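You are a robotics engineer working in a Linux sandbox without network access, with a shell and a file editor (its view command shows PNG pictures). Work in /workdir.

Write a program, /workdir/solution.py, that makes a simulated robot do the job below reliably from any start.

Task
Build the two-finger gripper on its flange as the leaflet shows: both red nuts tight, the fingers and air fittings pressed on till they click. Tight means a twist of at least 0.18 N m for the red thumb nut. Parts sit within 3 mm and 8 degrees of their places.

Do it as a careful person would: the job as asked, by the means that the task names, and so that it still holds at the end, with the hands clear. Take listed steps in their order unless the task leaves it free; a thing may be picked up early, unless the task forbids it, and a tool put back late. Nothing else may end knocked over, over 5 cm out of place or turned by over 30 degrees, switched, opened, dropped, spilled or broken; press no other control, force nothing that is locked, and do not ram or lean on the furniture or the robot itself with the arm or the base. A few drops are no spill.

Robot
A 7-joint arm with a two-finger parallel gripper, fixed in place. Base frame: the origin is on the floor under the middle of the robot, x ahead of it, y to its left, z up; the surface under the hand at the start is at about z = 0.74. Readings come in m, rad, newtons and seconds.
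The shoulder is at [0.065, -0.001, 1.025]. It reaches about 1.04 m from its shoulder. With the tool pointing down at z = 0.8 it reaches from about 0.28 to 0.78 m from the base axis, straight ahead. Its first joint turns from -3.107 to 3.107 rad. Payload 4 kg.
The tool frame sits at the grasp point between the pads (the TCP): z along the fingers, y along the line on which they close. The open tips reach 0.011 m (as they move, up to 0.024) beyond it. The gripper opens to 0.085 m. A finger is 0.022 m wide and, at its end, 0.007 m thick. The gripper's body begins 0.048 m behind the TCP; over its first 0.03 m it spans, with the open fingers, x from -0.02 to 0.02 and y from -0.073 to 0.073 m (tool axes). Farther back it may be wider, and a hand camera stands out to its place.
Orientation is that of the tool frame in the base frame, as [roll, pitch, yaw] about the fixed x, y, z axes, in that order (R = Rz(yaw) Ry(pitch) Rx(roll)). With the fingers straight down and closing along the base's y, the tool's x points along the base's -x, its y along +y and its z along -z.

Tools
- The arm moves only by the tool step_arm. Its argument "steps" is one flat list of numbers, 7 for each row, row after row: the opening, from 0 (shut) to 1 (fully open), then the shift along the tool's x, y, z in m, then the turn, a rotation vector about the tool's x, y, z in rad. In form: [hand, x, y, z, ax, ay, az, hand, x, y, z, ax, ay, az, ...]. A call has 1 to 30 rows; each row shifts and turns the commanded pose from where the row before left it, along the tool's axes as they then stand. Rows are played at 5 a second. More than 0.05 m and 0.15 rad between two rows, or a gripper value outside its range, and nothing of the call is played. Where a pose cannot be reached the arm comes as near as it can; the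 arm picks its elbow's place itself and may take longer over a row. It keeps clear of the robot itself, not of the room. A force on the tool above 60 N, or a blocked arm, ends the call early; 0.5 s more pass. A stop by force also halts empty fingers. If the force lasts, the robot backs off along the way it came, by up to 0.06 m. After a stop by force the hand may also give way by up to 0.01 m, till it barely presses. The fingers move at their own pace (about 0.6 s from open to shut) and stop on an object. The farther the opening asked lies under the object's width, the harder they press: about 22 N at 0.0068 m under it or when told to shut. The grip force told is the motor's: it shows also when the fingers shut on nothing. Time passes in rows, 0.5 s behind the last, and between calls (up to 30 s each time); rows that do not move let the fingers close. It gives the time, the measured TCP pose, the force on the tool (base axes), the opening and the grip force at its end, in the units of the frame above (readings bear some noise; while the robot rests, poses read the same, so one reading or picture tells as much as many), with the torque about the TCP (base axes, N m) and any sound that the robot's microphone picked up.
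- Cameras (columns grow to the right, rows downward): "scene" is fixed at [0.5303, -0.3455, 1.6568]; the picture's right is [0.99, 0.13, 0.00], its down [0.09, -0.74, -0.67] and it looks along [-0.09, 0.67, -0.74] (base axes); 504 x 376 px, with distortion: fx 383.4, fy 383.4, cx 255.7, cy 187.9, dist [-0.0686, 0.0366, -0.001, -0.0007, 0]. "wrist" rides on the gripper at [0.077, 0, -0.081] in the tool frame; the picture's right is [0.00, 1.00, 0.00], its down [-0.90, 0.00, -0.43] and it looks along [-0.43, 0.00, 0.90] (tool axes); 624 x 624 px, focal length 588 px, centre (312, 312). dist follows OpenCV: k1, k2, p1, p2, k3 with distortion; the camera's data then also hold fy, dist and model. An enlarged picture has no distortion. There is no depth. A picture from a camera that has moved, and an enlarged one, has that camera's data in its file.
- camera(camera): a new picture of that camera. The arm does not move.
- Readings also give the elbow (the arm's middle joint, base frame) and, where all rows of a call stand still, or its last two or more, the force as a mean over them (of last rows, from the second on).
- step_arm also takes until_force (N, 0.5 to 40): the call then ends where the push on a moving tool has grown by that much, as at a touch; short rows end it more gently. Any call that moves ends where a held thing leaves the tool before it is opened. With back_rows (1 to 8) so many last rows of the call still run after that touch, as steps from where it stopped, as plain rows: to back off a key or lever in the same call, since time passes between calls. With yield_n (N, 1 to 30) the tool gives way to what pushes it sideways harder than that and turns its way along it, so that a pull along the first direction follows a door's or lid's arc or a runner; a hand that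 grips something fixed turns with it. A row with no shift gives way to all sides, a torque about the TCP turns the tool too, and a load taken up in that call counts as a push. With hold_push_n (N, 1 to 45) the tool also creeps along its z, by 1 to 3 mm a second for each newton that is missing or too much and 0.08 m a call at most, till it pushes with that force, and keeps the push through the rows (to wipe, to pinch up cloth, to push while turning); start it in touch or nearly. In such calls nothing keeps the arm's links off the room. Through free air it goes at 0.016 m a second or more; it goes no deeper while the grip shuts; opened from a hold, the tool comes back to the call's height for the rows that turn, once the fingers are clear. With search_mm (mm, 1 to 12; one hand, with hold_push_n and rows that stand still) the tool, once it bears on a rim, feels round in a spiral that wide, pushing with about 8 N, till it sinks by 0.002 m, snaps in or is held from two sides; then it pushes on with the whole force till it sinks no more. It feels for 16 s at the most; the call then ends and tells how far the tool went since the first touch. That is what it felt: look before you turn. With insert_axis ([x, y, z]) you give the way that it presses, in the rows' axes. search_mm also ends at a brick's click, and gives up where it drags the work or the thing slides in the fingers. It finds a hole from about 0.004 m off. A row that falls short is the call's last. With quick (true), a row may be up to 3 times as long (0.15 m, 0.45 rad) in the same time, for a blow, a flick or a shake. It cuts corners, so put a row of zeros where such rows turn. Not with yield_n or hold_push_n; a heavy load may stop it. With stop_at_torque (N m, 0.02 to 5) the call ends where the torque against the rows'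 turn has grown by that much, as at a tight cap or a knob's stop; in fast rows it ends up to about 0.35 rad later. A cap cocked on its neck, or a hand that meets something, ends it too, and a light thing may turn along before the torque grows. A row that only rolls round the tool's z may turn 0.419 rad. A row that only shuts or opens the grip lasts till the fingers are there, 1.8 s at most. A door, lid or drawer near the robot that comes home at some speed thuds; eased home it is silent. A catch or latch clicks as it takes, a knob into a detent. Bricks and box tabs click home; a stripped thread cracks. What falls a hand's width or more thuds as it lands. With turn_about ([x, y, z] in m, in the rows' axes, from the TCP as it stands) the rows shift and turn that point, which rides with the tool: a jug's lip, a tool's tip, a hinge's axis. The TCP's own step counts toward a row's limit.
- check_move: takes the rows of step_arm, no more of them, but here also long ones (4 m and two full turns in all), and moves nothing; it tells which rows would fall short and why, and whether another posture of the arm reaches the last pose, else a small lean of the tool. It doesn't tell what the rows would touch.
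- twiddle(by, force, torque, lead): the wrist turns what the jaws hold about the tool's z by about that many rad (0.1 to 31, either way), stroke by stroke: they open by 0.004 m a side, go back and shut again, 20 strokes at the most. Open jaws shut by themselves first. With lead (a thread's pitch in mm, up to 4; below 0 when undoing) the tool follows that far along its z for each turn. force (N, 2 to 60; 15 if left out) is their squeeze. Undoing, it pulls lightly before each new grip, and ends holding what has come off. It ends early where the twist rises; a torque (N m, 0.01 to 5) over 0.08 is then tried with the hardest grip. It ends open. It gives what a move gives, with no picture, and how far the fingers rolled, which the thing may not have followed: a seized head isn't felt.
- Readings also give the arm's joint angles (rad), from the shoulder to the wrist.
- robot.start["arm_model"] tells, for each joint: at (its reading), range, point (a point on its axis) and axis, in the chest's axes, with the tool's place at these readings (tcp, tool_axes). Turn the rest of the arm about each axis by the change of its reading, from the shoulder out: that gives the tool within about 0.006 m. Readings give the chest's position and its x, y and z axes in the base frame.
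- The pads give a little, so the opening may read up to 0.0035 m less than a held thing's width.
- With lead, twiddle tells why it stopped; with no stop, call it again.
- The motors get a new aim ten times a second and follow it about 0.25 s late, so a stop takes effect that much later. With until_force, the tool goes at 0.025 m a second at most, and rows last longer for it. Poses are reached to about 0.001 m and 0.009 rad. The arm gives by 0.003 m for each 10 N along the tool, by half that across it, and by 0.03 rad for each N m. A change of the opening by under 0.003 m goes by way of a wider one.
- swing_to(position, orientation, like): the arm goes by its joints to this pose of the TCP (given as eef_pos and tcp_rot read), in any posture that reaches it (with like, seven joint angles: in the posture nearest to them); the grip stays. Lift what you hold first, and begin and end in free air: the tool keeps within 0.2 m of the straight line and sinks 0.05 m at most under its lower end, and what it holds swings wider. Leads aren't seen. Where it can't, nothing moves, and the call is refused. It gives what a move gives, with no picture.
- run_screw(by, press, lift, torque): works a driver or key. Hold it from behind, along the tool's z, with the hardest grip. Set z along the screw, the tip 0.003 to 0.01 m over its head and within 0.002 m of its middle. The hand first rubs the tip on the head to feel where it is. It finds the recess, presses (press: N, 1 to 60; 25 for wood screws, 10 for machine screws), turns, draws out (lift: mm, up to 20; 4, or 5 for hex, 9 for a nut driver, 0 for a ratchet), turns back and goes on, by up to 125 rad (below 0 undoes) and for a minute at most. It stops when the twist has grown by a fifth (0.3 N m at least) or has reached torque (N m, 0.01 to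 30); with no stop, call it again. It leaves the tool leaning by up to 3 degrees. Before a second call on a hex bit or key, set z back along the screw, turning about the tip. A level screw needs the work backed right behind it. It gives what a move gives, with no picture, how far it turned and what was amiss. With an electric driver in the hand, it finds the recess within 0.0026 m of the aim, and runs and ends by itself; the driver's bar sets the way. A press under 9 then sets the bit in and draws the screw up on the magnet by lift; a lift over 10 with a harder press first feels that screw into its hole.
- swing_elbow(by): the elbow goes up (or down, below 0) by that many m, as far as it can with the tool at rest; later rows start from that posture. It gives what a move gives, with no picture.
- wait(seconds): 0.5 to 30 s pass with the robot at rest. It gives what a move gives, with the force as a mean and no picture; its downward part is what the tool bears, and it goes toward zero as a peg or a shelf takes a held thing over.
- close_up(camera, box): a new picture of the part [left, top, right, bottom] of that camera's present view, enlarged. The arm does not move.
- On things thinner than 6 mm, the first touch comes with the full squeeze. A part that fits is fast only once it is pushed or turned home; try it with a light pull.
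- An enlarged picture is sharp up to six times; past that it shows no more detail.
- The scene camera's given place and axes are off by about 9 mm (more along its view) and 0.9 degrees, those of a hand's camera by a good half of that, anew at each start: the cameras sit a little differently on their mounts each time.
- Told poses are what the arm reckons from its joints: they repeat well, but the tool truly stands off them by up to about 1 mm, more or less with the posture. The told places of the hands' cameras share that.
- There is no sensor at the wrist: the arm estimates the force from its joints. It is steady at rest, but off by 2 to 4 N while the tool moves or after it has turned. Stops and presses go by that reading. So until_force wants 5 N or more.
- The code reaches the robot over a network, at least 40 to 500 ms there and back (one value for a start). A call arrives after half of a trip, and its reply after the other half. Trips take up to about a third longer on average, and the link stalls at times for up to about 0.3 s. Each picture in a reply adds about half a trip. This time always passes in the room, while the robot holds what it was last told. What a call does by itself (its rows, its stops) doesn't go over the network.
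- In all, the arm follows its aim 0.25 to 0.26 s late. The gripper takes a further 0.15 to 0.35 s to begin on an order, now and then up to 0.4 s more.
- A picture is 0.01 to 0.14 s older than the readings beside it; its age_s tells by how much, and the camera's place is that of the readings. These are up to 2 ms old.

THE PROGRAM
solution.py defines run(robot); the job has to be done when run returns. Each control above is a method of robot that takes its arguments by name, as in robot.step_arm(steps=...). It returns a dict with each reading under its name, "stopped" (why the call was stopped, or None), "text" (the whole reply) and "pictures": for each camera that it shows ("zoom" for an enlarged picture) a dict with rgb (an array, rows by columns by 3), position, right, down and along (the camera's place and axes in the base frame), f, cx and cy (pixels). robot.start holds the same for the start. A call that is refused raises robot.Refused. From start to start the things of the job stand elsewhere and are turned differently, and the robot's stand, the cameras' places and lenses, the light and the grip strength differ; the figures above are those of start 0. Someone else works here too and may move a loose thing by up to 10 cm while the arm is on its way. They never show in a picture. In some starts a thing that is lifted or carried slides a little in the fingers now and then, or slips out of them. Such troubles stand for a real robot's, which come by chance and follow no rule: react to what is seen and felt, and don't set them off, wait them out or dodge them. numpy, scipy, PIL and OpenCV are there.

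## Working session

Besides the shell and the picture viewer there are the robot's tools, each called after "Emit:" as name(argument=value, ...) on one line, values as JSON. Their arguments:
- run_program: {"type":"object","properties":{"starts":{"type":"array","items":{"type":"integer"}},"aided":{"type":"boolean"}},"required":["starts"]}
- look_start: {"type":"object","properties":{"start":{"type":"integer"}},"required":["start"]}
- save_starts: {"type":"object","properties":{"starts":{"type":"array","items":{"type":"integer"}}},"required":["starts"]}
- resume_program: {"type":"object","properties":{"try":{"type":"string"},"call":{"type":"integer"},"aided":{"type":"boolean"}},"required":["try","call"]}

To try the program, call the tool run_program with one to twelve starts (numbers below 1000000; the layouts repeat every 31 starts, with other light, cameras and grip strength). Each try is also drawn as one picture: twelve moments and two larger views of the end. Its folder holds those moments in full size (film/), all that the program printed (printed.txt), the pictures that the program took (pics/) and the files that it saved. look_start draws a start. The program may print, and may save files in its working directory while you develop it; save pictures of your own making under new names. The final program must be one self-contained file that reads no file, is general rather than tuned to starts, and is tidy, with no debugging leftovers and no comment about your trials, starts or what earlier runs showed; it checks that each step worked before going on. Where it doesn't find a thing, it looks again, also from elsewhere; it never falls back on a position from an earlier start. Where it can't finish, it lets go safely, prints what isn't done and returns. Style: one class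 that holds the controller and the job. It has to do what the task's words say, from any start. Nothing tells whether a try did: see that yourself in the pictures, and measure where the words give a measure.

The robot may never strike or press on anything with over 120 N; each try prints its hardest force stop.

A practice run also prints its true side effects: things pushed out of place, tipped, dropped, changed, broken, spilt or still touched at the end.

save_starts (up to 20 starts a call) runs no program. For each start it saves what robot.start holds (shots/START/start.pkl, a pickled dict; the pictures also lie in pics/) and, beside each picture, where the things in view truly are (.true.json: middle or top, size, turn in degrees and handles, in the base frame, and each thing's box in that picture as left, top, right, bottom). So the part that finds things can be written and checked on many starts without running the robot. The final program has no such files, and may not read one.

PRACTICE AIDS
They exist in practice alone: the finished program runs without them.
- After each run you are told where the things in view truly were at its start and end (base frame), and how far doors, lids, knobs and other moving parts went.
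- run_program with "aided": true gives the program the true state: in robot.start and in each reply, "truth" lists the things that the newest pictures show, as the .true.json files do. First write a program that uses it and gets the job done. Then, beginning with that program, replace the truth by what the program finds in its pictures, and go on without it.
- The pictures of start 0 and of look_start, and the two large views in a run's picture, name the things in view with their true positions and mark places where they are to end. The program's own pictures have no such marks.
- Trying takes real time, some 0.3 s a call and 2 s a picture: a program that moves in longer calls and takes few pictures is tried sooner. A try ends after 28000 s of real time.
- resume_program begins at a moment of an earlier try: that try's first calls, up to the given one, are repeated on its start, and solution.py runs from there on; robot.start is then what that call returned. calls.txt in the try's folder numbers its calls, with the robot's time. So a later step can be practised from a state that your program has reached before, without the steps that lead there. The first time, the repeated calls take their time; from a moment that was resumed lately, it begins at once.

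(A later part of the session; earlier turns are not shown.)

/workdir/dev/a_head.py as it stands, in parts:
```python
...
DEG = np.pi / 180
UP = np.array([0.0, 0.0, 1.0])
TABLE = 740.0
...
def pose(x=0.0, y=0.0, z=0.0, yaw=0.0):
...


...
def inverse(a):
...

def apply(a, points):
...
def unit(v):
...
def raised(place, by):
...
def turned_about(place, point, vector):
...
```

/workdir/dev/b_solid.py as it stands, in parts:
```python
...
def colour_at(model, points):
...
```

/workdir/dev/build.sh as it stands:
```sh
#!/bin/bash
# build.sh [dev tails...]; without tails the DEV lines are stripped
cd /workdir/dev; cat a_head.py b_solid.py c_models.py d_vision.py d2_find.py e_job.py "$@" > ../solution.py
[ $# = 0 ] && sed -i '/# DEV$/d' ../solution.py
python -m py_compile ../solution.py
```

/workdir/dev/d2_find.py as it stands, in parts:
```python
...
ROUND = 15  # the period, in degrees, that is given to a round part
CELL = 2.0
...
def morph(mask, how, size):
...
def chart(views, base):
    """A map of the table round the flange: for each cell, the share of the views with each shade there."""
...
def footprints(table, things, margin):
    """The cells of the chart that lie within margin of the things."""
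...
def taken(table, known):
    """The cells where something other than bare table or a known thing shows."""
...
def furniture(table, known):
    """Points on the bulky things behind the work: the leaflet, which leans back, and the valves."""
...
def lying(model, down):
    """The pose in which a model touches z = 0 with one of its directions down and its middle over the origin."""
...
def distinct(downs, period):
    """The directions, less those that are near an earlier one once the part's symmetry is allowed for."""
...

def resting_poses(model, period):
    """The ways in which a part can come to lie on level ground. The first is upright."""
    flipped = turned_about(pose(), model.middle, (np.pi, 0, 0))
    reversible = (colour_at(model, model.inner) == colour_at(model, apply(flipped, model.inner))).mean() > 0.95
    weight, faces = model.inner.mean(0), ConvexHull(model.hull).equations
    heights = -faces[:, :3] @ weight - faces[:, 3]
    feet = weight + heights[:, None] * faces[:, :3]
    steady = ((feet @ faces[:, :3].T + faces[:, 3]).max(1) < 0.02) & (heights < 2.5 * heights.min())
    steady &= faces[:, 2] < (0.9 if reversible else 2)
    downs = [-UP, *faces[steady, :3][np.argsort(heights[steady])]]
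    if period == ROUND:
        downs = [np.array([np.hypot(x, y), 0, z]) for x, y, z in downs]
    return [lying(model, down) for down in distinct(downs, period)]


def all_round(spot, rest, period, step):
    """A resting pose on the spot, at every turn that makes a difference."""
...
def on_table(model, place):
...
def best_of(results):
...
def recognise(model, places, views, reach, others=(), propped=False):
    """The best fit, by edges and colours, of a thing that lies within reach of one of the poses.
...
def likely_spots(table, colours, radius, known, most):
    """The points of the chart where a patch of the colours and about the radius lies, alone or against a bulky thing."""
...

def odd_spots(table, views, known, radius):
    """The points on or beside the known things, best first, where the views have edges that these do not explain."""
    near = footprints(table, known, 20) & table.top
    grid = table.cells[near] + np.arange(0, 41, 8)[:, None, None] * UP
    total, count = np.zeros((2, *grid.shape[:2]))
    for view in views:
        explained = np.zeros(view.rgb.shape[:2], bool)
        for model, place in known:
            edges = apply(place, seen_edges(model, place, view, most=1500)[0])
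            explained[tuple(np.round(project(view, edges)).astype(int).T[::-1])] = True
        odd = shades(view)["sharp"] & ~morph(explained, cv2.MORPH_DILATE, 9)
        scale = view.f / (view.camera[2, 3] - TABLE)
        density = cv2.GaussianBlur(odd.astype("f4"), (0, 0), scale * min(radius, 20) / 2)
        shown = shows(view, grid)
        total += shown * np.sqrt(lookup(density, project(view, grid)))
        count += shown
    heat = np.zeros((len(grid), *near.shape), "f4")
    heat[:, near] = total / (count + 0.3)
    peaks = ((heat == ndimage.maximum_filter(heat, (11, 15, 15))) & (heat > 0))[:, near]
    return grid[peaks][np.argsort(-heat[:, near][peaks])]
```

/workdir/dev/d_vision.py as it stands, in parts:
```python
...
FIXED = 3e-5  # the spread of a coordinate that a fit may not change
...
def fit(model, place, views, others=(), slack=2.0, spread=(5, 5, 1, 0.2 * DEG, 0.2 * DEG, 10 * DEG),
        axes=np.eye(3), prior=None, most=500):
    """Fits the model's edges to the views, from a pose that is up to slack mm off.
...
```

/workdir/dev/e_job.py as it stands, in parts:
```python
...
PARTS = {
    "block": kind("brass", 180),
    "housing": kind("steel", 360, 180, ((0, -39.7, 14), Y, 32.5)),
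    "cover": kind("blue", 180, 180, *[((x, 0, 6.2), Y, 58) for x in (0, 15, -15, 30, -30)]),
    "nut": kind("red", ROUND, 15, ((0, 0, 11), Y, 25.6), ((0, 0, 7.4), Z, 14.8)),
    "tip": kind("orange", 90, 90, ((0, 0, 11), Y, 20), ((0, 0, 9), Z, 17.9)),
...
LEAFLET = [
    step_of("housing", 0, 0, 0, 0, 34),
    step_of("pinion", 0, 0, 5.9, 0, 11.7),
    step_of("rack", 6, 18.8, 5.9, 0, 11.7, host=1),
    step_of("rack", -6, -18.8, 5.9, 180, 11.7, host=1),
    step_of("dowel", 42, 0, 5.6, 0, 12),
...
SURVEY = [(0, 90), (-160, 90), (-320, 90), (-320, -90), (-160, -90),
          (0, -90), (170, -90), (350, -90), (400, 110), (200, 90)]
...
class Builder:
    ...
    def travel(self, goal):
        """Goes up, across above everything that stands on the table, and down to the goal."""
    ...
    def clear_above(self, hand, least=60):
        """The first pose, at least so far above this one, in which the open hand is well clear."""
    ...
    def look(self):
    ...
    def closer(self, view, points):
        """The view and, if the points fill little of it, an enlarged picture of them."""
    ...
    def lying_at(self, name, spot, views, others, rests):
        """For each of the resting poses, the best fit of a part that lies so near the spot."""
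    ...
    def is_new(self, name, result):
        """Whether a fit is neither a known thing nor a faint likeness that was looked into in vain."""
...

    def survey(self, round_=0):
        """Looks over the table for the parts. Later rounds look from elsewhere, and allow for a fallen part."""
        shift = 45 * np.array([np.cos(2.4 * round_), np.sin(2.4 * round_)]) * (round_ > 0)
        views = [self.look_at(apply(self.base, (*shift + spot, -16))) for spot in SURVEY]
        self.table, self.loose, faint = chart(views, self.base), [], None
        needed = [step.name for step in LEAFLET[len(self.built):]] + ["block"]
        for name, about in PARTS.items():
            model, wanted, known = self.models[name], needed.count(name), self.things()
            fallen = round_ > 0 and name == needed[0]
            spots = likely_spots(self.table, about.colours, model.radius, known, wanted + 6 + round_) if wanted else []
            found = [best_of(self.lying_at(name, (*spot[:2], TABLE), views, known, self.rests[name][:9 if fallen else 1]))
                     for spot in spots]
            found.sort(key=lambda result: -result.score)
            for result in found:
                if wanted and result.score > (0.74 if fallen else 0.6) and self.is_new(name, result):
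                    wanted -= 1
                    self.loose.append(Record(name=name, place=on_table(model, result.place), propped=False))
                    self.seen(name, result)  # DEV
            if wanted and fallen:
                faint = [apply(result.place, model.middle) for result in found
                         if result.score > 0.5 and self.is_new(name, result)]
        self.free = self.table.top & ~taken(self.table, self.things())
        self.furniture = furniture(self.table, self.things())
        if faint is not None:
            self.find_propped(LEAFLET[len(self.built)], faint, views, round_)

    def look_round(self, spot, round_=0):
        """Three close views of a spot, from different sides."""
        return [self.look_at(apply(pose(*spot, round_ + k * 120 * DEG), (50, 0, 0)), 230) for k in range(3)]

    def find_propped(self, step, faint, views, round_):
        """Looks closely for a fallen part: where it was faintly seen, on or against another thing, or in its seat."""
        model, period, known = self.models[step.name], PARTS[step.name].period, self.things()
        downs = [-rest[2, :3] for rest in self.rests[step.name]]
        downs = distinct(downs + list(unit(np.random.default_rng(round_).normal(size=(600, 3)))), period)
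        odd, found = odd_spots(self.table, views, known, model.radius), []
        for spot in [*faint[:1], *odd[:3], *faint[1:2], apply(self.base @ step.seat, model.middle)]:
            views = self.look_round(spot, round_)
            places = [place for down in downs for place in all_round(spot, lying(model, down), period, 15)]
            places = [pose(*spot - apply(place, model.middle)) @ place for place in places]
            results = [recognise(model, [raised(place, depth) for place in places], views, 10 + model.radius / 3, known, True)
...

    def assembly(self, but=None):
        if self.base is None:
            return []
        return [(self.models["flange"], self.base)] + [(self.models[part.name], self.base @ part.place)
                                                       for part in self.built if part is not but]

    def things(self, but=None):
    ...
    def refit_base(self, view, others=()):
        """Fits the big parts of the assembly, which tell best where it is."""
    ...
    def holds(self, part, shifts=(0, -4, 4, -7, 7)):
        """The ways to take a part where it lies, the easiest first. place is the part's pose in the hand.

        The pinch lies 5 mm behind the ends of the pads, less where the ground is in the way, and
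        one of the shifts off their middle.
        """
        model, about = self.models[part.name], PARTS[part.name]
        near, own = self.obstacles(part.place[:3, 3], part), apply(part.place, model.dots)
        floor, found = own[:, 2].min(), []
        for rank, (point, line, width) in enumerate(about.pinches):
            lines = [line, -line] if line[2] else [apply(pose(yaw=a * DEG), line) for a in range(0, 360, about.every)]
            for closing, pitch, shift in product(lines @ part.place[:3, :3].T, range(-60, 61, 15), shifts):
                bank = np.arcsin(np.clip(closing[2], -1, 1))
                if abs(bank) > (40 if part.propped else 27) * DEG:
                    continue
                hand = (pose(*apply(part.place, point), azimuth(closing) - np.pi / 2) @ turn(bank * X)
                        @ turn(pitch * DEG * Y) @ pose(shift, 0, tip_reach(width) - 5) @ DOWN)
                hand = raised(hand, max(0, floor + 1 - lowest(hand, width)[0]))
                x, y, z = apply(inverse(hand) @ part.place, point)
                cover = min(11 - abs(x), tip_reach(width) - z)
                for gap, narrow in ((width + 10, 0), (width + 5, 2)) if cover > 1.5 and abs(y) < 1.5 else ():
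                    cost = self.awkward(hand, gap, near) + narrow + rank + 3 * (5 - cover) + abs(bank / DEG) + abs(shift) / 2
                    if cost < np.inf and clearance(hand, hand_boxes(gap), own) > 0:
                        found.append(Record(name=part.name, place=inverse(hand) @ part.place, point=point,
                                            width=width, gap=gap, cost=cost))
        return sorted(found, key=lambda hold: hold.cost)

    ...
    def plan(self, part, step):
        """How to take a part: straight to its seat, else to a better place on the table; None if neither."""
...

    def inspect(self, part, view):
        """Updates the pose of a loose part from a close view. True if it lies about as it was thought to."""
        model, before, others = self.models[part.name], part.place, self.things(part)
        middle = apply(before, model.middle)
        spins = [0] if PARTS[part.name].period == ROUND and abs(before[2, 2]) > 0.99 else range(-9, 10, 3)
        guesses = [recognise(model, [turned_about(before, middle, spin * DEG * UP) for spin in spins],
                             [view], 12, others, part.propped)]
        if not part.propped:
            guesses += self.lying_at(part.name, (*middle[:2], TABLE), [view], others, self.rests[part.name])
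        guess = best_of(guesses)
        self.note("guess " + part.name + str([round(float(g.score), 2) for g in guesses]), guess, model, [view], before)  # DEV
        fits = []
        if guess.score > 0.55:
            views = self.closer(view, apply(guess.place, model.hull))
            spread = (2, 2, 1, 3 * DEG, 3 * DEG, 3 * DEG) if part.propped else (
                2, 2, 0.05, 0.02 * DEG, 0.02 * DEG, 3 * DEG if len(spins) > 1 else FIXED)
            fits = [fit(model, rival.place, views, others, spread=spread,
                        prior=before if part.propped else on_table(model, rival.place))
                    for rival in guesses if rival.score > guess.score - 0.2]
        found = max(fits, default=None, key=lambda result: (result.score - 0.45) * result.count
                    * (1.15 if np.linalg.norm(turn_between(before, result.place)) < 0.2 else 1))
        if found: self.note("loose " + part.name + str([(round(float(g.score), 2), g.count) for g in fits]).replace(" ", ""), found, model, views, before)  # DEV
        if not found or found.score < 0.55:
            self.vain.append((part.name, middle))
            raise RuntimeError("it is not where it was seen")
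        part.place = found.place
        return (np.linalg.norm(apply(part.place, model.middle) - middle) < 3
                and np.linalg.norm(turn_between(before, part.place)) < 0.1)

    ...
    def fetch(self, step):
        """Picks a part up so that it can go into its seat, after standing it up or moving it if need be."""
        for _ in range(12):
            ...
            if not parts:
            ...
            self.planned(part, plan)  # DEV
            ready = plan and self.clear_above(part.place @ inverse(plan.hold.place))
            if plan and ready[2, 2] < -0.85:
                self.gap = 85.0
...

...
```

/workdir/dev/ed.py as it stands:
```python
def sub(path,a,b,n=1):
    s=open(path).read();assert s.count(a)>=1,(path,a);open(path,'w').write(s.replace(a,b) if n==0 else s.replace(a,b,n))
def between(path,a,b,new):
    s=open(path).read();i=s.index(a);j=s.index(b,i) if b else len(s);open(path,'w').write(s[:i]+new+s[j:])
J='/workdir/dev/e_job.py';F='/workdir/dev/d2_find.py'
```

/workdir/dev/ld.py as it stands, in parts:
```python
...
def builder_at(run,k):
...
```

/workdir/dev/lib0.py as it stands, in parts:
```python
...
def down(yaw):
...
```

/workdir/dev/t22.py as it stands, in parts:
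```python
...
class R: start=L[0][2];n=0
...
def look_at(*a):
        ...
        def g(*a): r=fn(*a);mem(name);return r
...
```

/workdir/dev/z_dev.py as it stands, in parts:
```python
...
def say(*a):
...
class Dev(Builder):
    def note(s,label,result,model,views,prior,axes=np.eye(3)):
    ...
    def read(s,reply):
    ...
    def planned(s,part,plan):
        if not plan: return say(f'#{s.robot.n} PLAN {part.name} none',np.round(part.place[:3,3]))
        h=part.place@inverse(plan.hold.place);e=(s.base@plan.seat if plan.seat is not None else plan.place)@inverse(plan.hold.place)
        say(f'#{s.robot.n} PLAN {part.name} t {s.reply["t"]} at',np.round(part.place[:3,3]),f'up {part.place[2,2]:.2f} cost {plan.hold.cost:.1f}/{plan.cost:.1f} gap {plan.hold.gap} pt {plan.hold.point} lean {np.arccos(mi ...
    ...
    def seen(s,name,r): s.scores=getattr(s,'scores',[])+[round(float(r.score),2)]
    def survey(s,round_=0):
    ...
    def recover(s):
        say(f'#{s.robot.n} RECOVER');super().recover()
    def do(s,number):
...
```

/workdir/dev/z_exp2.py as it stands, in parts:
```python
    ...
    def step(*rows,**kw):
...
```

```bash
cd /workdir/runs; grep -E "SURVEY|PLAN rack|FORCED" 029_start6/dev.txt | sed -E 's/ (block|housing|cover|tip|sensor|fitting|finger|nut|dowel|pinion)\([0-9,-]*\)[0-9.]*//g' | cut -c1-200; cat 029_start6/printed.txt; ls 029_start6/pics | head -5; grep -h "SURVEY" 028_start13/dev.txt 029_start13/dev.txt | cut -c1-60; grep -B8 -A3 "held thing" 029_start13/dev.txt | cut -c1-170; cat 029_start0/printed.txt; sed -n 3,22p 029_start0/dev.txt | cut -c1-150
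```

```text
#44 SURVEY 0 cpu 13 rack(179,645)0.88 rack(73,391)0.83
#84 PLAN rack t 134.8 at [179. 645. 740.] up 1.00 cost 0.2/8.3 gap 18 pt (20, 0, 18) lean 0/0 roll -38/-87 
#94 FORCED DROP rack assembly [404. 343. 836.]
#220 SURVEY 2 cpu 97 rack(63,394 up0.8 PROPPED z747)
#220 PLAN rack t 403.2 at [ 63. 394. 747.] up 0.83 cost 7.4/8.1 gap 18 pt (20, 0, 18) lean 30/3 roll -88/-5 PARK
{2: 'assembly', 3: 'assembly', 12: 'assembly', 15: 'carry'}
Step 3, rack: forced drop assembly
Step 3, rack: the arm fell short of a pose
Step 3, rack: it is not where it was seen
000_scene.json
000_scene.png
000_wrist.json
000_wrist.png
001_zoom.json
#42 SURVEY 0 cpu 11 block(290,411)0.95 housing(438,494)0.96 
#249 SURVEY 1 cpu 7 block(290,411)0.94 nut(786,96)0.96 nut(6
#294 SURVEY 2 cpu 9 block(291,411)0.95 nut(421,453)0.96 nut(
#362 SURVEY 3 cpu 16 block(291,411)0.94 nut(786,96)0.97 tip(
#411 SURVEY 4 cpu 13 block(290,411)0.94 nut(786,96)0.96 tip(
#469 SURVEY 5 cpu 16 block(290,411)0.96 nut(787,96)0.94 tip(
#519 SURVEY 6 cpu 12 block(291,411)0.88 nut(786,96)0.96 tip(
#569 SURVEY 7 cpu 13 block(290,411)0.95 nut(786,96)0.97 tip(
#622 SURVEY 8 cpu 11 block(290,411)0.93 nut(786,96)0.97 tip(
#681 SURVEY 9 cpu 14 block(290,411)0.93 nut(786,96)0.96 tip(
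#42 SURVEY 0 cpu 13 block(290,411)0.95 housing(438,494)0.95 
#141 SURVEY 1 cpu 12 block(291,411)0.94 cover(780,240)0.99 n
#248 base: score 0.92 n 671 d [-0.29 -0.28 -0.15] [-0. -0. -0.]
#250 INSERT dowel aside [0. 0.] height 1.74 clicked False shift [0. 0.] off [0.67 0.24] F [1.3, -0.7, 2.4]
#254 base: score 0.97 n 853 d [0.17 0.38 0.06] [-0. -0.  0.]
#255 built dowel: score 0.91 n 436 d [-0.31  0.03  0.46] [0. 0. 0.]
#255 PLAN cover t 417.7 at [780. 240. 740.] up 1.00 cost 22.5/34.8 gap 68 pt (0, 0, 6.2) lean 60/60 roll -70/61 PARK
#258 guess cover[0.94, 0.92, 0.6]: score 0.94 n 182 d [ 0.02 -0.56 -0.04] [ 0.  0. -0.]
#258 loose cover[(0.94,600),(0.95,587)]: score 0.94 n 600 d [ 0.04 -0.59 -0.03] [ 0.  0. -0.]
#263 picked gap 58.0 force 22.0
#265   t 438.0 heard None stop stopped in row 7: the held thing left the tool; the commanded pose is now the measured one gap 0.0 at [772. 251. 891.] F [0.8, 0.2, 0.3]
#265 RECOVER
Step 1, housing: it slipped out of the fingers
{8: 'assembly', 11: 'carry', 12: 'assembly', 14: 'carry'}
miss rack 12.1; Step 8, nut: forced stud
#46 base: score 0.91 n 891 d [-0.02 -0.02  0.32] [ 0. -0.  0.]
#46 PLAN housing t 82.9 at [355. 596. 740.] up 1.00 cost 0.2/0.6 gap 42.5 pt (0, -39.7, 14) lean 0/0 roll -42/100 
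#49 guess housing[0.95, 0.95, 1.0]: score 1.00 n 74 d [-0.3  -0.08  0.04] [-60.1 169.7   0. ]
#49 loose housing[(0.94,606),(0.94,606),(0.99,232)]: score 0.94 n 606 d [-0.31 -0.12  0.05] [-0.  0.  0.]
#52 picked gap 32.5 force 21.6
#53 RECOVER
#85 SURVEY 1 cpu 14 block(256,446)0.81 housing(355,598)0.92 cover(856,272)0.98 nut(626,242)0.95 nut(425,227)0.92 tip(580,119)1.0 tip(338,336)0.99 pini
#88 base: score 0.92 n 879 d [ 0.1  -0.16  0.01] [ 0. -0.  0.]
#88 PLAN housing t 164.8 at [355. 598. 740.] up 1.00 cost 0.6/1.0 gap 42.5 pt (0, -39.7, 14) lean 0/0 roll 139/-80 
#91 guess housing[0.9, 0.9, 0.87]: score 0.90 n 179 d [0.1  0.17 0.04] [-0. -0.  0.]
#91 loose housing[(0.89,627),(0.89,627),(0.91,236)]: score 0.89 n 627 d [0.11 0.18 0.06] [-0. -0.  0.]
#94 picked gap 32.5 force 22.3
#100 held housing: score 0.93 n 397 d [-0.19 -0.01 -0.53] [-0.1 -0.  -0. ]
#100 base: score 1.00 n 65 d [-0.14 -0.14  0.01] [0.  0.  0.5]
#103 INSERT housing aside [0. 0.] height 0.10 clicked False shift [0. 0.] off [-0.62  0.47] F [-0.1, -0.6, -2.6]
#107 base: score 0.90 n 1087 d [0.14 0.57 0.41] [ 0.   0.  -0.2]
#107 built housing: score 0.92 n 593 d [ 0.03 -0.02  0.15] [-0.2  0.   0. ]
#107 PLAN pinion t 213.3 at [401. 317. 740.] up 1.00 cost 0.0/13.3 gap 36.5 pt (0, 0, 10.5) lean 0/0 roll 4/-6 
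#110 guess pinion[0.92, 0.93, 0.37]: score 0.93 n 167 d [-0.01 -0.12  0.  ] [ 0.   0.  -0.1]
#111 loose pinion[(0.84,1108),(0.84,1108)]: score 0.84 n 1108 d [-0.05 -0.13  0.01] [ 0.  -0.   0.1]
```

```bash
cd /workdir/runs; for r in 028_start13 028_start11 022_start0 029_start0 028_start8 028_start9 028_start10 028_start3; do echo == $r; grep -E "cover" $r/dev.txt | grep -E "PLAN|held|slid" | sed -E 's/  */ /g; s/\[ /[/g' | cut -c1-150; done
```

```text
== 028_start13
#175 PLAN cover t 275.3 at [780. 240. 740.] up 1.00 cost 22.6/34.8 gap 68 pt (0, 0, 6.2) lean 60/60 roll -70/61 PARK
#189 held cover: score 0.84 n 1113 d [-1.43 -0.17 0.59] [-0.5 -1.3 0.1]
#189 slid cover: score 1.00 n 1117 d [-2.55 -0.07 2.51] [-0. -0.7 -0. ]
#193 PLAN cover t 314.4 at [700. -3. 740.] up 1.00 cost 0.3/3.4 gap 68 pt (0, 0, 6.2) lean 0/0 roll 60/-77 
#204 held cover: score 0.98 n 568 d [-0.24 0.05 0.23] [0. 0.1 0.1]
== 028_start11
#200 PLAN cover t 327.7 at [851. 235. 740.] up 1.00 cost 14.4/24.0 gap 68 pt (0, 0, 6.2) lean 30/30 roll -40/103 
#210 held cover: score 0.99 n 594 d [0.58 -0.02 -0.13] [-0.1 0. 0. ]
== 022_start0
#167 PLAN cover t 314.8 at [856. 272. 740.] up 1.00 cost 6.1/16.4 gap 68 pt [0, 0, 6.2] lean 30/30 roll -28/-81 
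#177 held cover: score 0.98 n 606 d [-0.51 0.05 -0.16] [-0.3 0.3 -0.1]
== 029_start0
#211 PLAN cover t 393.0 at [856. 272. 740.] up 1.00 cost 14.3/24.1 gap 68 pt (0, 0, 6.2) lean 30/30 roll -28/99 
#221 held cover: score 0.99 n 579 d [0.09 -0.02 -0.16] [0.2 0.2 0.1]
== 028_start8
#175 PLAN cover t 304.5 at [735. 271. 740.] up 1.00 cost 2.1/5.4 gap 68 pt (-15, 0, 6.2) lean 0/0 roll 17/-92 
#185 held cover: score 0.98 n 551 d [-0.07 -0.02 -0.37] [0. -0.2 -0.1]
== 028_start9
#256 PLAN cover t 467.7 at [718. 97. 740.] up 1.00 cost 0.3/3.3 gap 68 pt (0, 0, 6.2) lean 0/0 roll 67/-80 
#266 held cover: score 0.98 n 583 d [0.24 0. -0.19] [-0. 0. 0.1]
== 028_start10
#169 PLAN cover t 253.0 at [677. -40. 740.] up 1.00 cost 0.2/3.2 gap 68 pt (0, 0, 6.2) lean 0/0 roll -49/-75 
#179 held cover: score 0.97 n 579 d [0.12 0.03 -0.35] [-0.2 -0. 0.2]
== 028_start3
#167 PLAN cover t 319.2 at [643. 26. 740.] up 1.00 cost 0.3/3.6 gap 68 pt (0, 0, 6.2) lean 0/0 roll -62/-81 
#177 held cover: score 0.95 n 587 d [-0.58 -0.01 -0.27] [-0.1 0.1 0.1]
```

```bash
cd /workdir/dev; cp e_job.py e_job_v3.py; python - <<'E'
from ed import *
between(J,'    def survey(self, round_=0):','    def assembly(self, but=None):','''    def survey(self, round_=0):
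        """Looks over the table for the parts. Later rounds look from elsewhere, and allow for a fallen part."""
        shift = 45 * np.array([np.cos(2.4 * round_), np.sin(2.4 * round_)]) * (round_ > 0)
        views = [self.look_at(apply(self.base, (*shift + spot, -16))) for spot in SURVEY]
        earlier = [part for part in self.loose if not part.propped]
        self.table, self.loose, faint = chart(views, self.base), [], None
        needed = [step.name for step in LEAFLET[len(self.built):]] + ["block"]
        for name, about in PARTS.items():
            model, wanted, known = self.models[name], needed.count(name), self.things()
            fallen = round_ > 0 and name == needed[0]
            spots = likely_spots(self.table, about.colours, model.radius, known, wanted + 6 + round_) if wanted else []
            found = [best_of(self.lying_at(name, (*spot[:2], TABLE), views, known, self.rests[name][:9 if fallen else 1]))
                     for spot in spots]
            found = sorted((result for result in found if result.score > 0.6), key=lambda result: -result.score)
            for result in found:
                unmoved = any(np.linalg.norm((part.place - result.place)[:3, 3]) < 4 for part in earlier)
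                if wanted and (result.score > 0.74 or unmoved or not fallen) and self.is_new(name, result):
                    wanted -= 1
                    self.loose.append(Record(name=name, place=on_table(model, result.place), propped=False))
                    self.seen(name, result)  # DEV
            if wanted and fallen:
                faint = [apply(result.place, model.middle) for result in found if self.is_new(name, result)]
        self.free = self.table.top & ~taken(self.table, self.things())
        self.furniture = furniture(self.table, self.things())
        if faint is not None:
            self.find_propped(LEAFLET[len(self.built)], faint, views, round_)

    def look_round(self, spot, round_=0, distance=230):
        """Yields three close views of a spot, from different sides."""
        for k in range(3):
            yield self.look_at(apply(pose(*spot, round_ + k * 120 * DEG), (50, 0, 0)), distance)

    def propped_at(self, name, spot, views, round_):
        """The best fit of a part that lies near the spot at any tilt."""
        model, period = self.models[name], PARTS[name].period
        downs = [*(-rest[2, :3] for rest in self.rests[name]), *unit(np.random.default_rng(round_).normal(size=(600, 3)))]
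        downs = distinct([down for down in downs if down[2] < 0.1 or not is_reversible(model)], period)
        places = [place for down in downs for place in all_round(spot, lying(model, down), period, 15)]
        places = [pose(*spot - apply(place, model.middle)) @ place for place in places]
        results = [recognise(model, [raised(place, depth) for place in places], views, 10 + model.radius / 3,
                             self.things(), True) for depth in range(-16, 17, 8)]
        self.note("propped " + name, best_of(results), model, views, pose(*spot))  # DEV
        return max(results, key=lambda result: result.score * self.is_new(name, result))

    def confirm(self, name, guess, round_):
        """Takes a propped part among the loose ones if enlarged views bear the guess out. True if they do."""
        model = self.models[name]
        middle, corners = apply(guess.place, model.middle), apply(guess.place, model.hull)
        views = [self.closer(view, corners)[-1] for view in self.look_round(middle, round_ + 1)]
        found = recognise(model, [guess.place], views, 3, self.things(), True)
        self.note("confirm " + name, found, model, views, guess.place)  # DEV
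        if found.score < 0.55:
            self.vain.append((name, middle))
            return False
        self.loose.append(Record(name=name, place=found.place, propped=True))
        return True

    def find_propped(self, step, faint, views, round_):
        """Looks closely for a fallen part: on the assembly, against another thing, or where it was faintly seen."""
        model, guesses = self.models[step.name], []
        close = list(self.look_round(apply(self.base, (0, -10, 25)), round_, 250))
        self.refit_base(close[0])
        middle = footprints(self.table, self.assembly(), 15)
        beside = footprints(self.table, self.things(), 20) & ~middle & morph(self.table.top, cv2.MORPH_ERODE, 30 / CELL)
        on_top = [*odd_spots(self.table, middle, close, self.things(), model.radius)[:3],
                  apply(self.base @ step.seat, model.middle)]
        around = [*faint[:2], *odd_spots(self.table, beside, views, self.things(), model.radius)[:2]]
        for k, spot in enumerate(on_top + around):
            views = close if k < len(on_top) else list(self.look_round(spot, round_))
            guess = self.propped_at(step.name, spot, views, round_)
            if guess.score < 0.7:
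                guesses.append(guess)
            elif self.is_new(step.name, guess) and self.confirm(step.name, guess, round_):
                return
        for guess in sorted(guesses, key=lambda guess: -guess.score)[:2]:
            if guess.score > 0.5 and self.is_new(step.name, guess) and self.confirm(step.name, guess, round_):
                return

''')
sub(F,'def odd_spots(table, views, known, radius):\n    """The points on or beside the known things, best first, where the views have edges that these do not explain."""\n    near = footprints(table, known, 20) & table.top\n    grid = table.cells[near] + np.arange(0, 41, 8)',
 'def odd_spots(table, near, views, known, radius):\n    """The points over the near cells, best first, where the views have edges that the known things do not explain."""\n    grid = table.cells[near] + np.arange(0, 65, 8)')
sub(F,'''def resting_poses(model, period):
    """The ways in which a part can come to lie on level ground. The first is upright."""
    flipped = turned_about(pose(), model.middle, (np.pi, 0, 0))
    reversible = (colour_at(model, model.inner) == colour_at(model, apply(flipped, model.inner))).mean() > 0.95
''','''def is_reversible(model):
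    """Whether a part is the same upside down."""
    flipped = turned_about(pose(), model.middle, (np.pi, 0, 0))
    return (colour_at(model, model.inner) == colour_at(model, apply(flipped, model.inner))).mean() > 0.95


def resting_poses(model, period):
    """The ways in which a part can come to lie on level ground. The first is upright."""
''')
sub(F,'(0.9 if reversible else 2)','(0.9 if is_reversible(model) else 2)')
between(J,'    def inspect(self, part, view):','        found = max(fits, default','''    def look_before(self, part, plan):
        """A close view of a part: from above the planned grip if that is steep enough."""
        ready = self.clear_above(part.place @ inverse(plan.hold.place)) if plan else None
        if ready is None or ready[2, 2] > -0.85:
            return self.look_at(apply(part.place, self.models[part.name].middle), 200)
        self.gap = 85.0
        self.travel(ready)
        return self.look()

    def inspect(self, part, view):
        """Updates the pose of a part on the table from a close view. True if it lies about as it was thought to."""
        model, before, others = self.models[part.name], part.place, self.things(part)
        middle = apply(before, model.middle)
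        spins = [0] if PARTS[part.name].period == ROUND and abs(before[2, 2]) > 0.99 else range(-9, 10, 3)
        guesses = [recognise(model, [turned_about(before, middle, spin * DEG * UP) for spin in spins], [view], 12, others),
                   *self.lying_at(part.name, (*middle[:2], TABLE), [view], others, self.rests[part.name])]
        guess = best_of(guesses)
        self.note("guess " + part.name + str([round(float(g.score), 2) for g in guesses]), guess, model, [view], before)  # DEV
        fits = []
        if guess.score > 0.55:
            views = self.closer(view, apply(guess.place, model.hull))
            spread = 2, 2, 0.05, 0.02 * DEG, 0.02 * DEG, 3 * DEG if len(spins) > 1 else FIXED
            fits = [fit(model, rival.place, views, others, spread=spread, prior=on_table(model, rival.place))
                    for rival in guesses if rival.score > guess.score - 0.2]
''')
between(J,'            ready = plan and self.clear_above(part.place @ inverse(plan.hold.place))\n            if plan','            if not plan:\n                self.rake','''            if not part.propped and not self.inspect(part, self.look_before(part, plan)):
                continue
''')
sub(J,'''        floor, found = own[:, 2].min(), []
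''','''        floor, steepest, found = own[:, 2].min(), 45 if model.radius > 50 else 60, []
''')
sub(J,'range(-60, 61, 15), shifts','range(-steepest, steepest + 1, 15), shifts')
sub('z_dev.py',"        say(f'#{s.robot.n} RECOVER');","        pickle.dump(s.robot.log,open('log.pkl','wb'));say(f'#{s.robot.n} RECOVER');")
E
grep -n "def rake" -A22 e_job.py | tail -8; python - <<'E'
exec(open('/workdir/dev/ld.py').read())
import os;os.chdir('/tmp/w')
b,L=builder_at('028_start13',6)
print({n:is_reversible(m) for n,m in b.models.items()})
p=[p for p in b.loose if p.name=='cover'][0];print(p.place[:3,3]);pl=b.plan(p,LEAFLET[6]);print(pl and (pl.cost,np.arccos(-pl.hold.place[2,2])/DEG))
E
cd /tmp/w; python /workdir/dev/t22.py 2>&1 | tail -3
```

```text
633-        self.travel(raised(hand, 40))
634-        if self.feel(hand, stride=3) and self.hand[2, 3] > hand[2, 3] + 2:
635-            raise RuntimeError("the fingers met something on their way down")
636-        self.feel(pose(*-55 * outward) @ hand, stride=4, force=15)
637-        self.move(pose(*5 * outward) @ self.aim, pose(*5 * outward) @ raised(self.aim, 60), stride=15)
638-        self.survey()
639-
640-    def fetch(self, step):
{'flange': np.False_, 'block': np.True_, 'housing': np.False_, 'pinion': np.True_, 'rack': np.False_, 'dowel': np.True_, 'cover': np.False_, 'nut': np.False_, 'finger': np.False_, 'tip': np.False_, 'fitting': np.False_, 'sensor': np.False_, 'covered': np.False_}
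[779.81 240.12 740.02]
(np.float64(23.965682485295257), np.float64(29.99415228031836))
  File "<string>", line 326, in confirm
  File "<string>", line 220, in closer
AttributeError: type object 'R' has no attribute 'close_up'
```

```bash
cd /workdir/dev; cat > z_drop2.py <<'E'
ATTEMPTS=4
def DROPS(k,rng):
    if k==0:
        DROPS.plan={int(j):'assembly' for j in rng.choice([1,2,3,4,5,7,8,9,10,11,12,13,14,15],6,replace=False)}
        print({k:str(v) for k,v in sorted(DROPS.plan.items())})
    return DROPS.plan.get(k)
E
./build.sh z_dev.py z_drop2.py; cd ../runs; rm -rf 00* 01*; du -sh .; (while true; do free -m | awk '/Mem/{print strftime("%T"),$3,$7}'; sleep 30; done > /tmp/mem.log 2>&1 &) 
```

```text
5.4G	.
```

Emit:
run_program(starts=[13,1,2,6])

```text
start 13: the program ran to its end; ended at 2526 s after 1206 calls; force stops 0; side effects: none; picture: runs/030_start13/film.png
truly, at the start (base frame, m): gripper housing middle [0.448, 0.485, 0.749], turned 45.0 degrees; brass pinion middle [0.584, 0.436, 0.746], turned -16.0 degrees; gripper cover middle [0.781, 0.24, 0.744], turned -52.0 degrees; toothed rack middle [0.507, 0.149, 0.755], turned -72.0 degrees; dowel pin middle [0.555, 0.565, 0.75], turned 14.0 degrees; finger tip middle [0.623, 0.154, 0.749], turned -82.0 degrees; toothed rack middle [0.386, 0.295, 0.755], turned -145.0 degrees; dowel pin middle [0.494, 0.233, 0.75], turned 151.0 degrees; finger tip middle [0.825, 0.347, 0.749], turned 34.0 degrees; jaw sensor middle [0.355, 0.497, 0.757], turned -165.0 degrees; snap-on finger middle [0.562, 0.169, 0.764], turned 54.0 degrees; red thumb nut middle [0.665, 0.403, 0.747], turned 22.0 degrees; air fitting middle [0.391, 0.557, 0.754], turned 43.0 degrees; snap-on finger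 middle [0.643, 0.228, 0.764], turned 75.0 degrees; red thumb nut middle [0.712, 0.095, 0.747], turned -45.0 degrees; air fitting middle [0.412, 0.225, 0.754], turned -80.0 degrees
truly, at the end (base frame, m): gripper housing middle [0.532, 0.321, 0.765], turned -45.0 degrees; gripper cover middle [0.542, 0.331, 0.778], turned -45.0 degrees; toothed rack middle [0.526, 0.323, 0.777], turned 134.0 degrees; dowel pin middle [0.572, 0.301, 0.772], turned 10.0 degrees; finger tip middle [0.623, 0.154, 0.749], turned -82.0 degrees; toothed rack middle [0.558, 0.338, 0.777], turned -45.0 degrees; dowel pin middle [0.512, 0.36, 0.772], turned 146.0 degrees; finger tip middle [0.825, 0.347, 0.749], turned 34.0 degrees; jaw sensor middle [0.355, 0.497, 0.757], turned -165.0 degrees; snap-on finger middle [0.567, 0.318, 0.807], turned -44.0 degrees; red thumb nut middle [0.59, 0.282, 0.789], turned 8.0 degrees; air fitting middle [0.391, 0.557, 0.754], turned 43.0 degrees; snap-on finger middle [0.498, 0.374, 0.821], turned 135.0 degrees; red thumb nut middle [0.494, 0.378, 0.789], turned -105.0 degrees; air fitting middle [0.412, 0.225, 0.754], turned -80.0 degrees; parts block middle [0.291, 0.412, 0.747], turned -45.0 degrees
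{2: 'assembly', 4: 'assembly', 5: 'assembly', 7: 'assembly', 10: 'assembly', 15: 'assembly'}
Step 3, rack: forced drop assembly
miss rack 11.2; miss rack 11.3; Step 5, dowel: forced drop assembly
Step 6, dowel: forced drop assembly
Step 6, dowel: it was not found
Step 6, dowel: it was not found
Step 7, cover: the fingers did not close on it
Step 8, nut: forced drop assembly
Step 9, nut: stopped in row 7: the held thing left the tool; the commanded pose is now the measured one
Step 11, finger: forced drop assembly
Step 11, finger: it was not found
Step 11, finger: it was not found
Step 11, finger: it was not found
Stopped: the finger could not be fitted. Parts not fitted: finger, tip, tip, fitting, fitting, sensor.
END t 2525.9 calls 1206 built 10

start 1: the program ran to its end; ended at 2477 s after 1104 calls; force stops 0; side effects: none; picture: runs/030_start1/film.png
truly, at the start (base frame, m): gripper housing middle [0.165, 0.577, 0.749], turned -64.0 degrees; brass pinion middle [0.648, 0.087, 0.746], turned -7.0 degrees; gripper cover middle [0.612, 0.291, 0.744], turned -59.0 degrees; toothed rack middle [0.321, 0.231, 0.755], turned -58.0 degrees; dowel pin middle [0.253, 0.473, 0.75], turned -91.0 degrees; finger tip middle [0.593, 0.099, 0.749], turned 35.0 degrees; toothed rack middle [0.336, 0.56, 0.755], turned 169.0 degrees; dowel pin middle [0.03, 0.435, 0.75], turned -21.0 degrees; finger tip middle [0.451, 0.064, 0.749], turned 164.0 degrees; jaw sensor middle [0.296, 0.495, 0.757], turned 140.0 degrees; snap-on finger middle [0.366, 0.129, 0.764], turned 144.0 degrees; red thumb nut middle [0.439, 0.182, 0.747], turned 74.0 degrees; air fitting middle [0.227, 0.308, 0.754], turned -102.0 degrees; snap-on finger middle [0.496, 0.13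, 0.764], turned 69.0 degrees; red thumb nut middle [0.512, 0.427, 0.747], turned -96.0 degrees; air fitting middle [0.095, 0.404, 0.754], turned 153.0 degrees
truly, at the end (base frame, m): gripper housing middle [0.356, 0.356, 0.765], turned -45.0 degrees; gripper cover middle [0.366, 0.366, 0.778], turned 135.0 degrees; toothed rack middle [0.35, 0.358, 0.777], turned 135.0 degrees; finger tip middle [0.384, 0.348, 0.83], turned 135.0 degrees; toothed rack middle [0.382, 0.374, 0.777], turned -45.0 degrees; dowel pin middle [0.336, 0.395, 0.772], turned -38.0 degrees; finger tip middle [0.347, 0.384, 0.83], turned -45.0 degrees; jaw sensor middle [0.336, 0.335, 0.779], turned 121.0 degrees; snap-on finger middle [0.341, 0.378, 0.807], turned 135.0 degrees; red thumb nut middle [0.414, 0.317, 0.789], turned 35.0 degrees; air fitting middle [0.312, 0.359, 0.781], turned -105.0 degrees; snap-on finger middle [0.391, 0.355, 0.807], turned -45.0 degrees; red thumb nut middle [0.317, 0.414, 0.789], turned 159.0 degrees; air fitting middle [0.36, 0.311, 0.781], turned 135.0 degrees; parts block middle [0.115, 0.447, 0.747], turned -45.0 degrees; gripper leaflet middle [0.552, 0.596, 0.873], turned -44.0 degrees
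{2: 'assembly', 7: 'assembly', 8: 'assembly', 10: 'assembly', 11: 'assembly', 12: 'assembly'}
Step 3, rack: forced drop assembly
Step 8, nut: forced drop assembly
Step 9, nut: forced drop assembly
Step 11, finger: forced drop assembly
Step 11, finger: it is not where it was seen
Step 12, tip: forced drop assembly
Step 13, tip: forced drop assembly
Step 13, tip: it was not found
miss tip 11.6; miss tip 11.5; miss tip 11.7; miss tip 11.4; miss tip 11.6; miss tip 11.5; miss tip 11.4; Step 13, tip: it does not go in
END t 2476.6 calls 1104 built 16

start 2: the program ran to its end; ended at 1936 s after 1006 calls; force stops 0; side effects: none; picture: runs/030_start2/film.png
truly, at the start (base frame, m): gripper housing middle [0.323, 0.538, 0.749], turned -142.0 degrees; brass pinion middle [0.344, 0.223, 0.746], turned -8.0 degrees; gripper cover middle [0.593, 0.218, 0.744], turned -157.0 degrees; toothed rack middle [0.252, 0.219, 0.755], turned -170.0 degrees; dowel pin middle [0.212, 0.453, 0.75], turned 158.0 degrees; finger tip middle [0.362, 0.165, 0.749], turned -76.0 degrees; toothed rack middle [0.495, 0.398, 0.755], turned 60.0 degrees; dowel pin middle [0.306, 0.245, 0.75], turned 21.0 degrees; finger tip middle [0.551, 0.339, 0.749], turned -112.0 degrees; jaw sensor middle [0.112, 0.523, 0.757], turned -138.0 degrees; snap-on finger middle [0.26, 0.296, 0.764], turned 21.0 degrees; red thumb nut middle [0.432, 0.173, 0.747], turned -163.0 degrees; air fitting middle [0.179, 0.439, 0.754], turned 14.0 degrees; snap-on finger middle [0.61, 0.104, 0.764], turned 177.0 degrees; red thumb nut middle [0.493, 0.149, 0.747], turned 1.0 degrees; air fitting middle [0.438, 0.445, 0.754], turned 11.0 degrees
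truly, at the end (base frame, m): gripper housing middle [0.391, 0.321, 0.765], turned -45.0 degrees; gripper cover middle [0.401, 0.33, 0.778], turned 135.0 degrees; toothed rack middle [0.385, 0.323, 0.777], turned 135.0 degrees; finger tip middle [0.382, 0.349, 0.83], turned 46.0 degrees; toothed rack middle [0.417, 0.338, 0.777], turned -45.0 degrees; dowel pin middle [0.371, 0.36, 0.772], turned 44.0 degrees; finger tip middle [0.419, 0.312, 0.83], turned 135.0 degrees; jaw sensor middle [0.371, 0.3, 0.779], turned -167.0 degrees; snap-on finger middle [0.376, 0.342, 0.807], turned 135.0 degrees; red thumb nut middle [0.353, 0.378, 0.789], turned -126.0 degrees; air fitting middle [0.346, 0.324, 0.781], turned 15.0 degrees; snap-on finger middle [0.426, 0.319, 0.807], turned -45.0 degrees; red thumb nut middle [0.449, 0.282, 0.789], turned -39.0 degrees; air fitting middle [0.395, 0.276, 0.781], turned 15.0 degrees; parts block middle [0.15, 0.412, 0.747], turned -45.0 degrees; gripper leaflet middle [0.636, 0.533, 0.873], turned -46.0 degrees
{4: 'assembly', 7: 'assembly', 9: 'assembly', 10: 'assembly', 11: 'assembly', 12: 'assembly'}
miss rack 11.0; Step 5, dowel: forced drop assembly
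Step 8, nut: forced drop assembly
Step 9, nut: it was not found
Step 10, finger: forced drop assembly
Step 11, finger: forced drop assembly
Step 12, tip: forced drop assembly
Step 13, tip: forced drop assembly
END t 1935.7 calls 1006 built 16

start 6: the program ran to its end; ended at 1607 s after 743 calls; force stops 0; side effects: none; picture: runs/030_start6/film.png
truly, at the start (base frame, m): gripper housing middle [0.257, 0.582, 0.749], turned -156.0 degrees; brass pinion middle [0.362, 0.184, 0.746], turned 121.0 degrees; gripper cover middle [0.603, 0.178, 0.744], turned 117.0 degrees; toothed rack middle [0.18, 0.644, 0.755], turned 36.0 degrees; dowel pin middle [0.356, 0.546, 0.75], turned -82.0 degrees; finger tip middle [0.473, 0.352, 0.749], turned 176.0 degrees; toothed rack middle [0.073, 0.39, 0.755], turned -11.0 degrees; dowel pin middle [0.083, 0.587, 0.75], turned -107.0 degrees; finger tip middle [0.534, 0.298, 0.749], turned 140.0 degrees; jaw sensor middle [0.43, 0.224, 0.757], turned -9.0 degrees; snap-on finger middle [0.316, 0.263, 0.764], turned 56.0 degrees; red thumb nut middle [0.492, 0.258, 0.747], turned -5.0 degrees; air fitting middle [0.006, 0.474, 0.754], turned 113.0 degrees; snap-on finger middle [0.446, 0.168, 0.764], turned 140.0 degrees; red thumb nut middle [0.217, 0.298, 0.747], turned -16.0 degrees; air fitting middle [0.224, 0.416, 0.754], turned 123.0 degrees
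truly, at the end (base frame, m): gripper housing middle [0.356, 0.356, 0.765], turned -45.0 degrees; gripper cover middle [0.366, 0.365, 0.778], turned 135.0 degrees; toothed rack middle [0.383, 0.373, 0.777], turned -45.0 degrees; dowel pin middle [0.396, 0.336, 0.772], turned -113.0 degrees; finger tip middle [0.473, 0.352, 0.749], turned 176.0 degrees; toothed rack middle [0.35, 0.358, 0.777], turned 135.0 degrees; dowel pin middle [0.336, 0.395, 0.772], turned -41.0 degrees; finger tip middle [0.534, 0.298, 0.749], turned 140.0 degrees; jaw sensor middle [0.43, 0.224, 0.757], turned -9.0 degrees; snap-on finger middle [0.391, 0.353, 0.807], turned -45.0 degrees; red thumb nut middle [0.317, 0.414, 0.789], turned -4.0 degrees; air fitting middle [0.006, 0.474, 0.754], turned 113.0 degrees; snap-on finger middle [0.326, 0.353, 0.787], turned -134.0 degrees; red thumb nut middle [0.414, 0.317, 0.789], turned -74.0 degrees; air fitting middle [0.224, 0.416, 0.754], turned 123.0 degrees; parts block middle [0.115, 0.447, 0.747], turned -45.0 degrees
{1: 'assembly', 5: 'assembly', 9: 'assembly', 10: 'assembly', 12: 'assembly', 13: 'assembly'}
Step 2, pinion: stopped in row 9: the held thing left the tool; the commanded pose is now the measured one
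Step 6, dowel: forced drop assembly
Step 9, nut: the fingers did not close on it
Step 10, finger: forced drop assembly
Step 11, finger: forced drop assembly
Step 11, finger: the fingers cannot get at it
Step 11, finger: the fingers cannot get at it
Step 11, finger: it was not found
Stopped: the finger could not be fitted. Parts not fitted: finger, tip, tip, fitting, fitting, sensor.
END t 1607.2 calls 743 built 10
```

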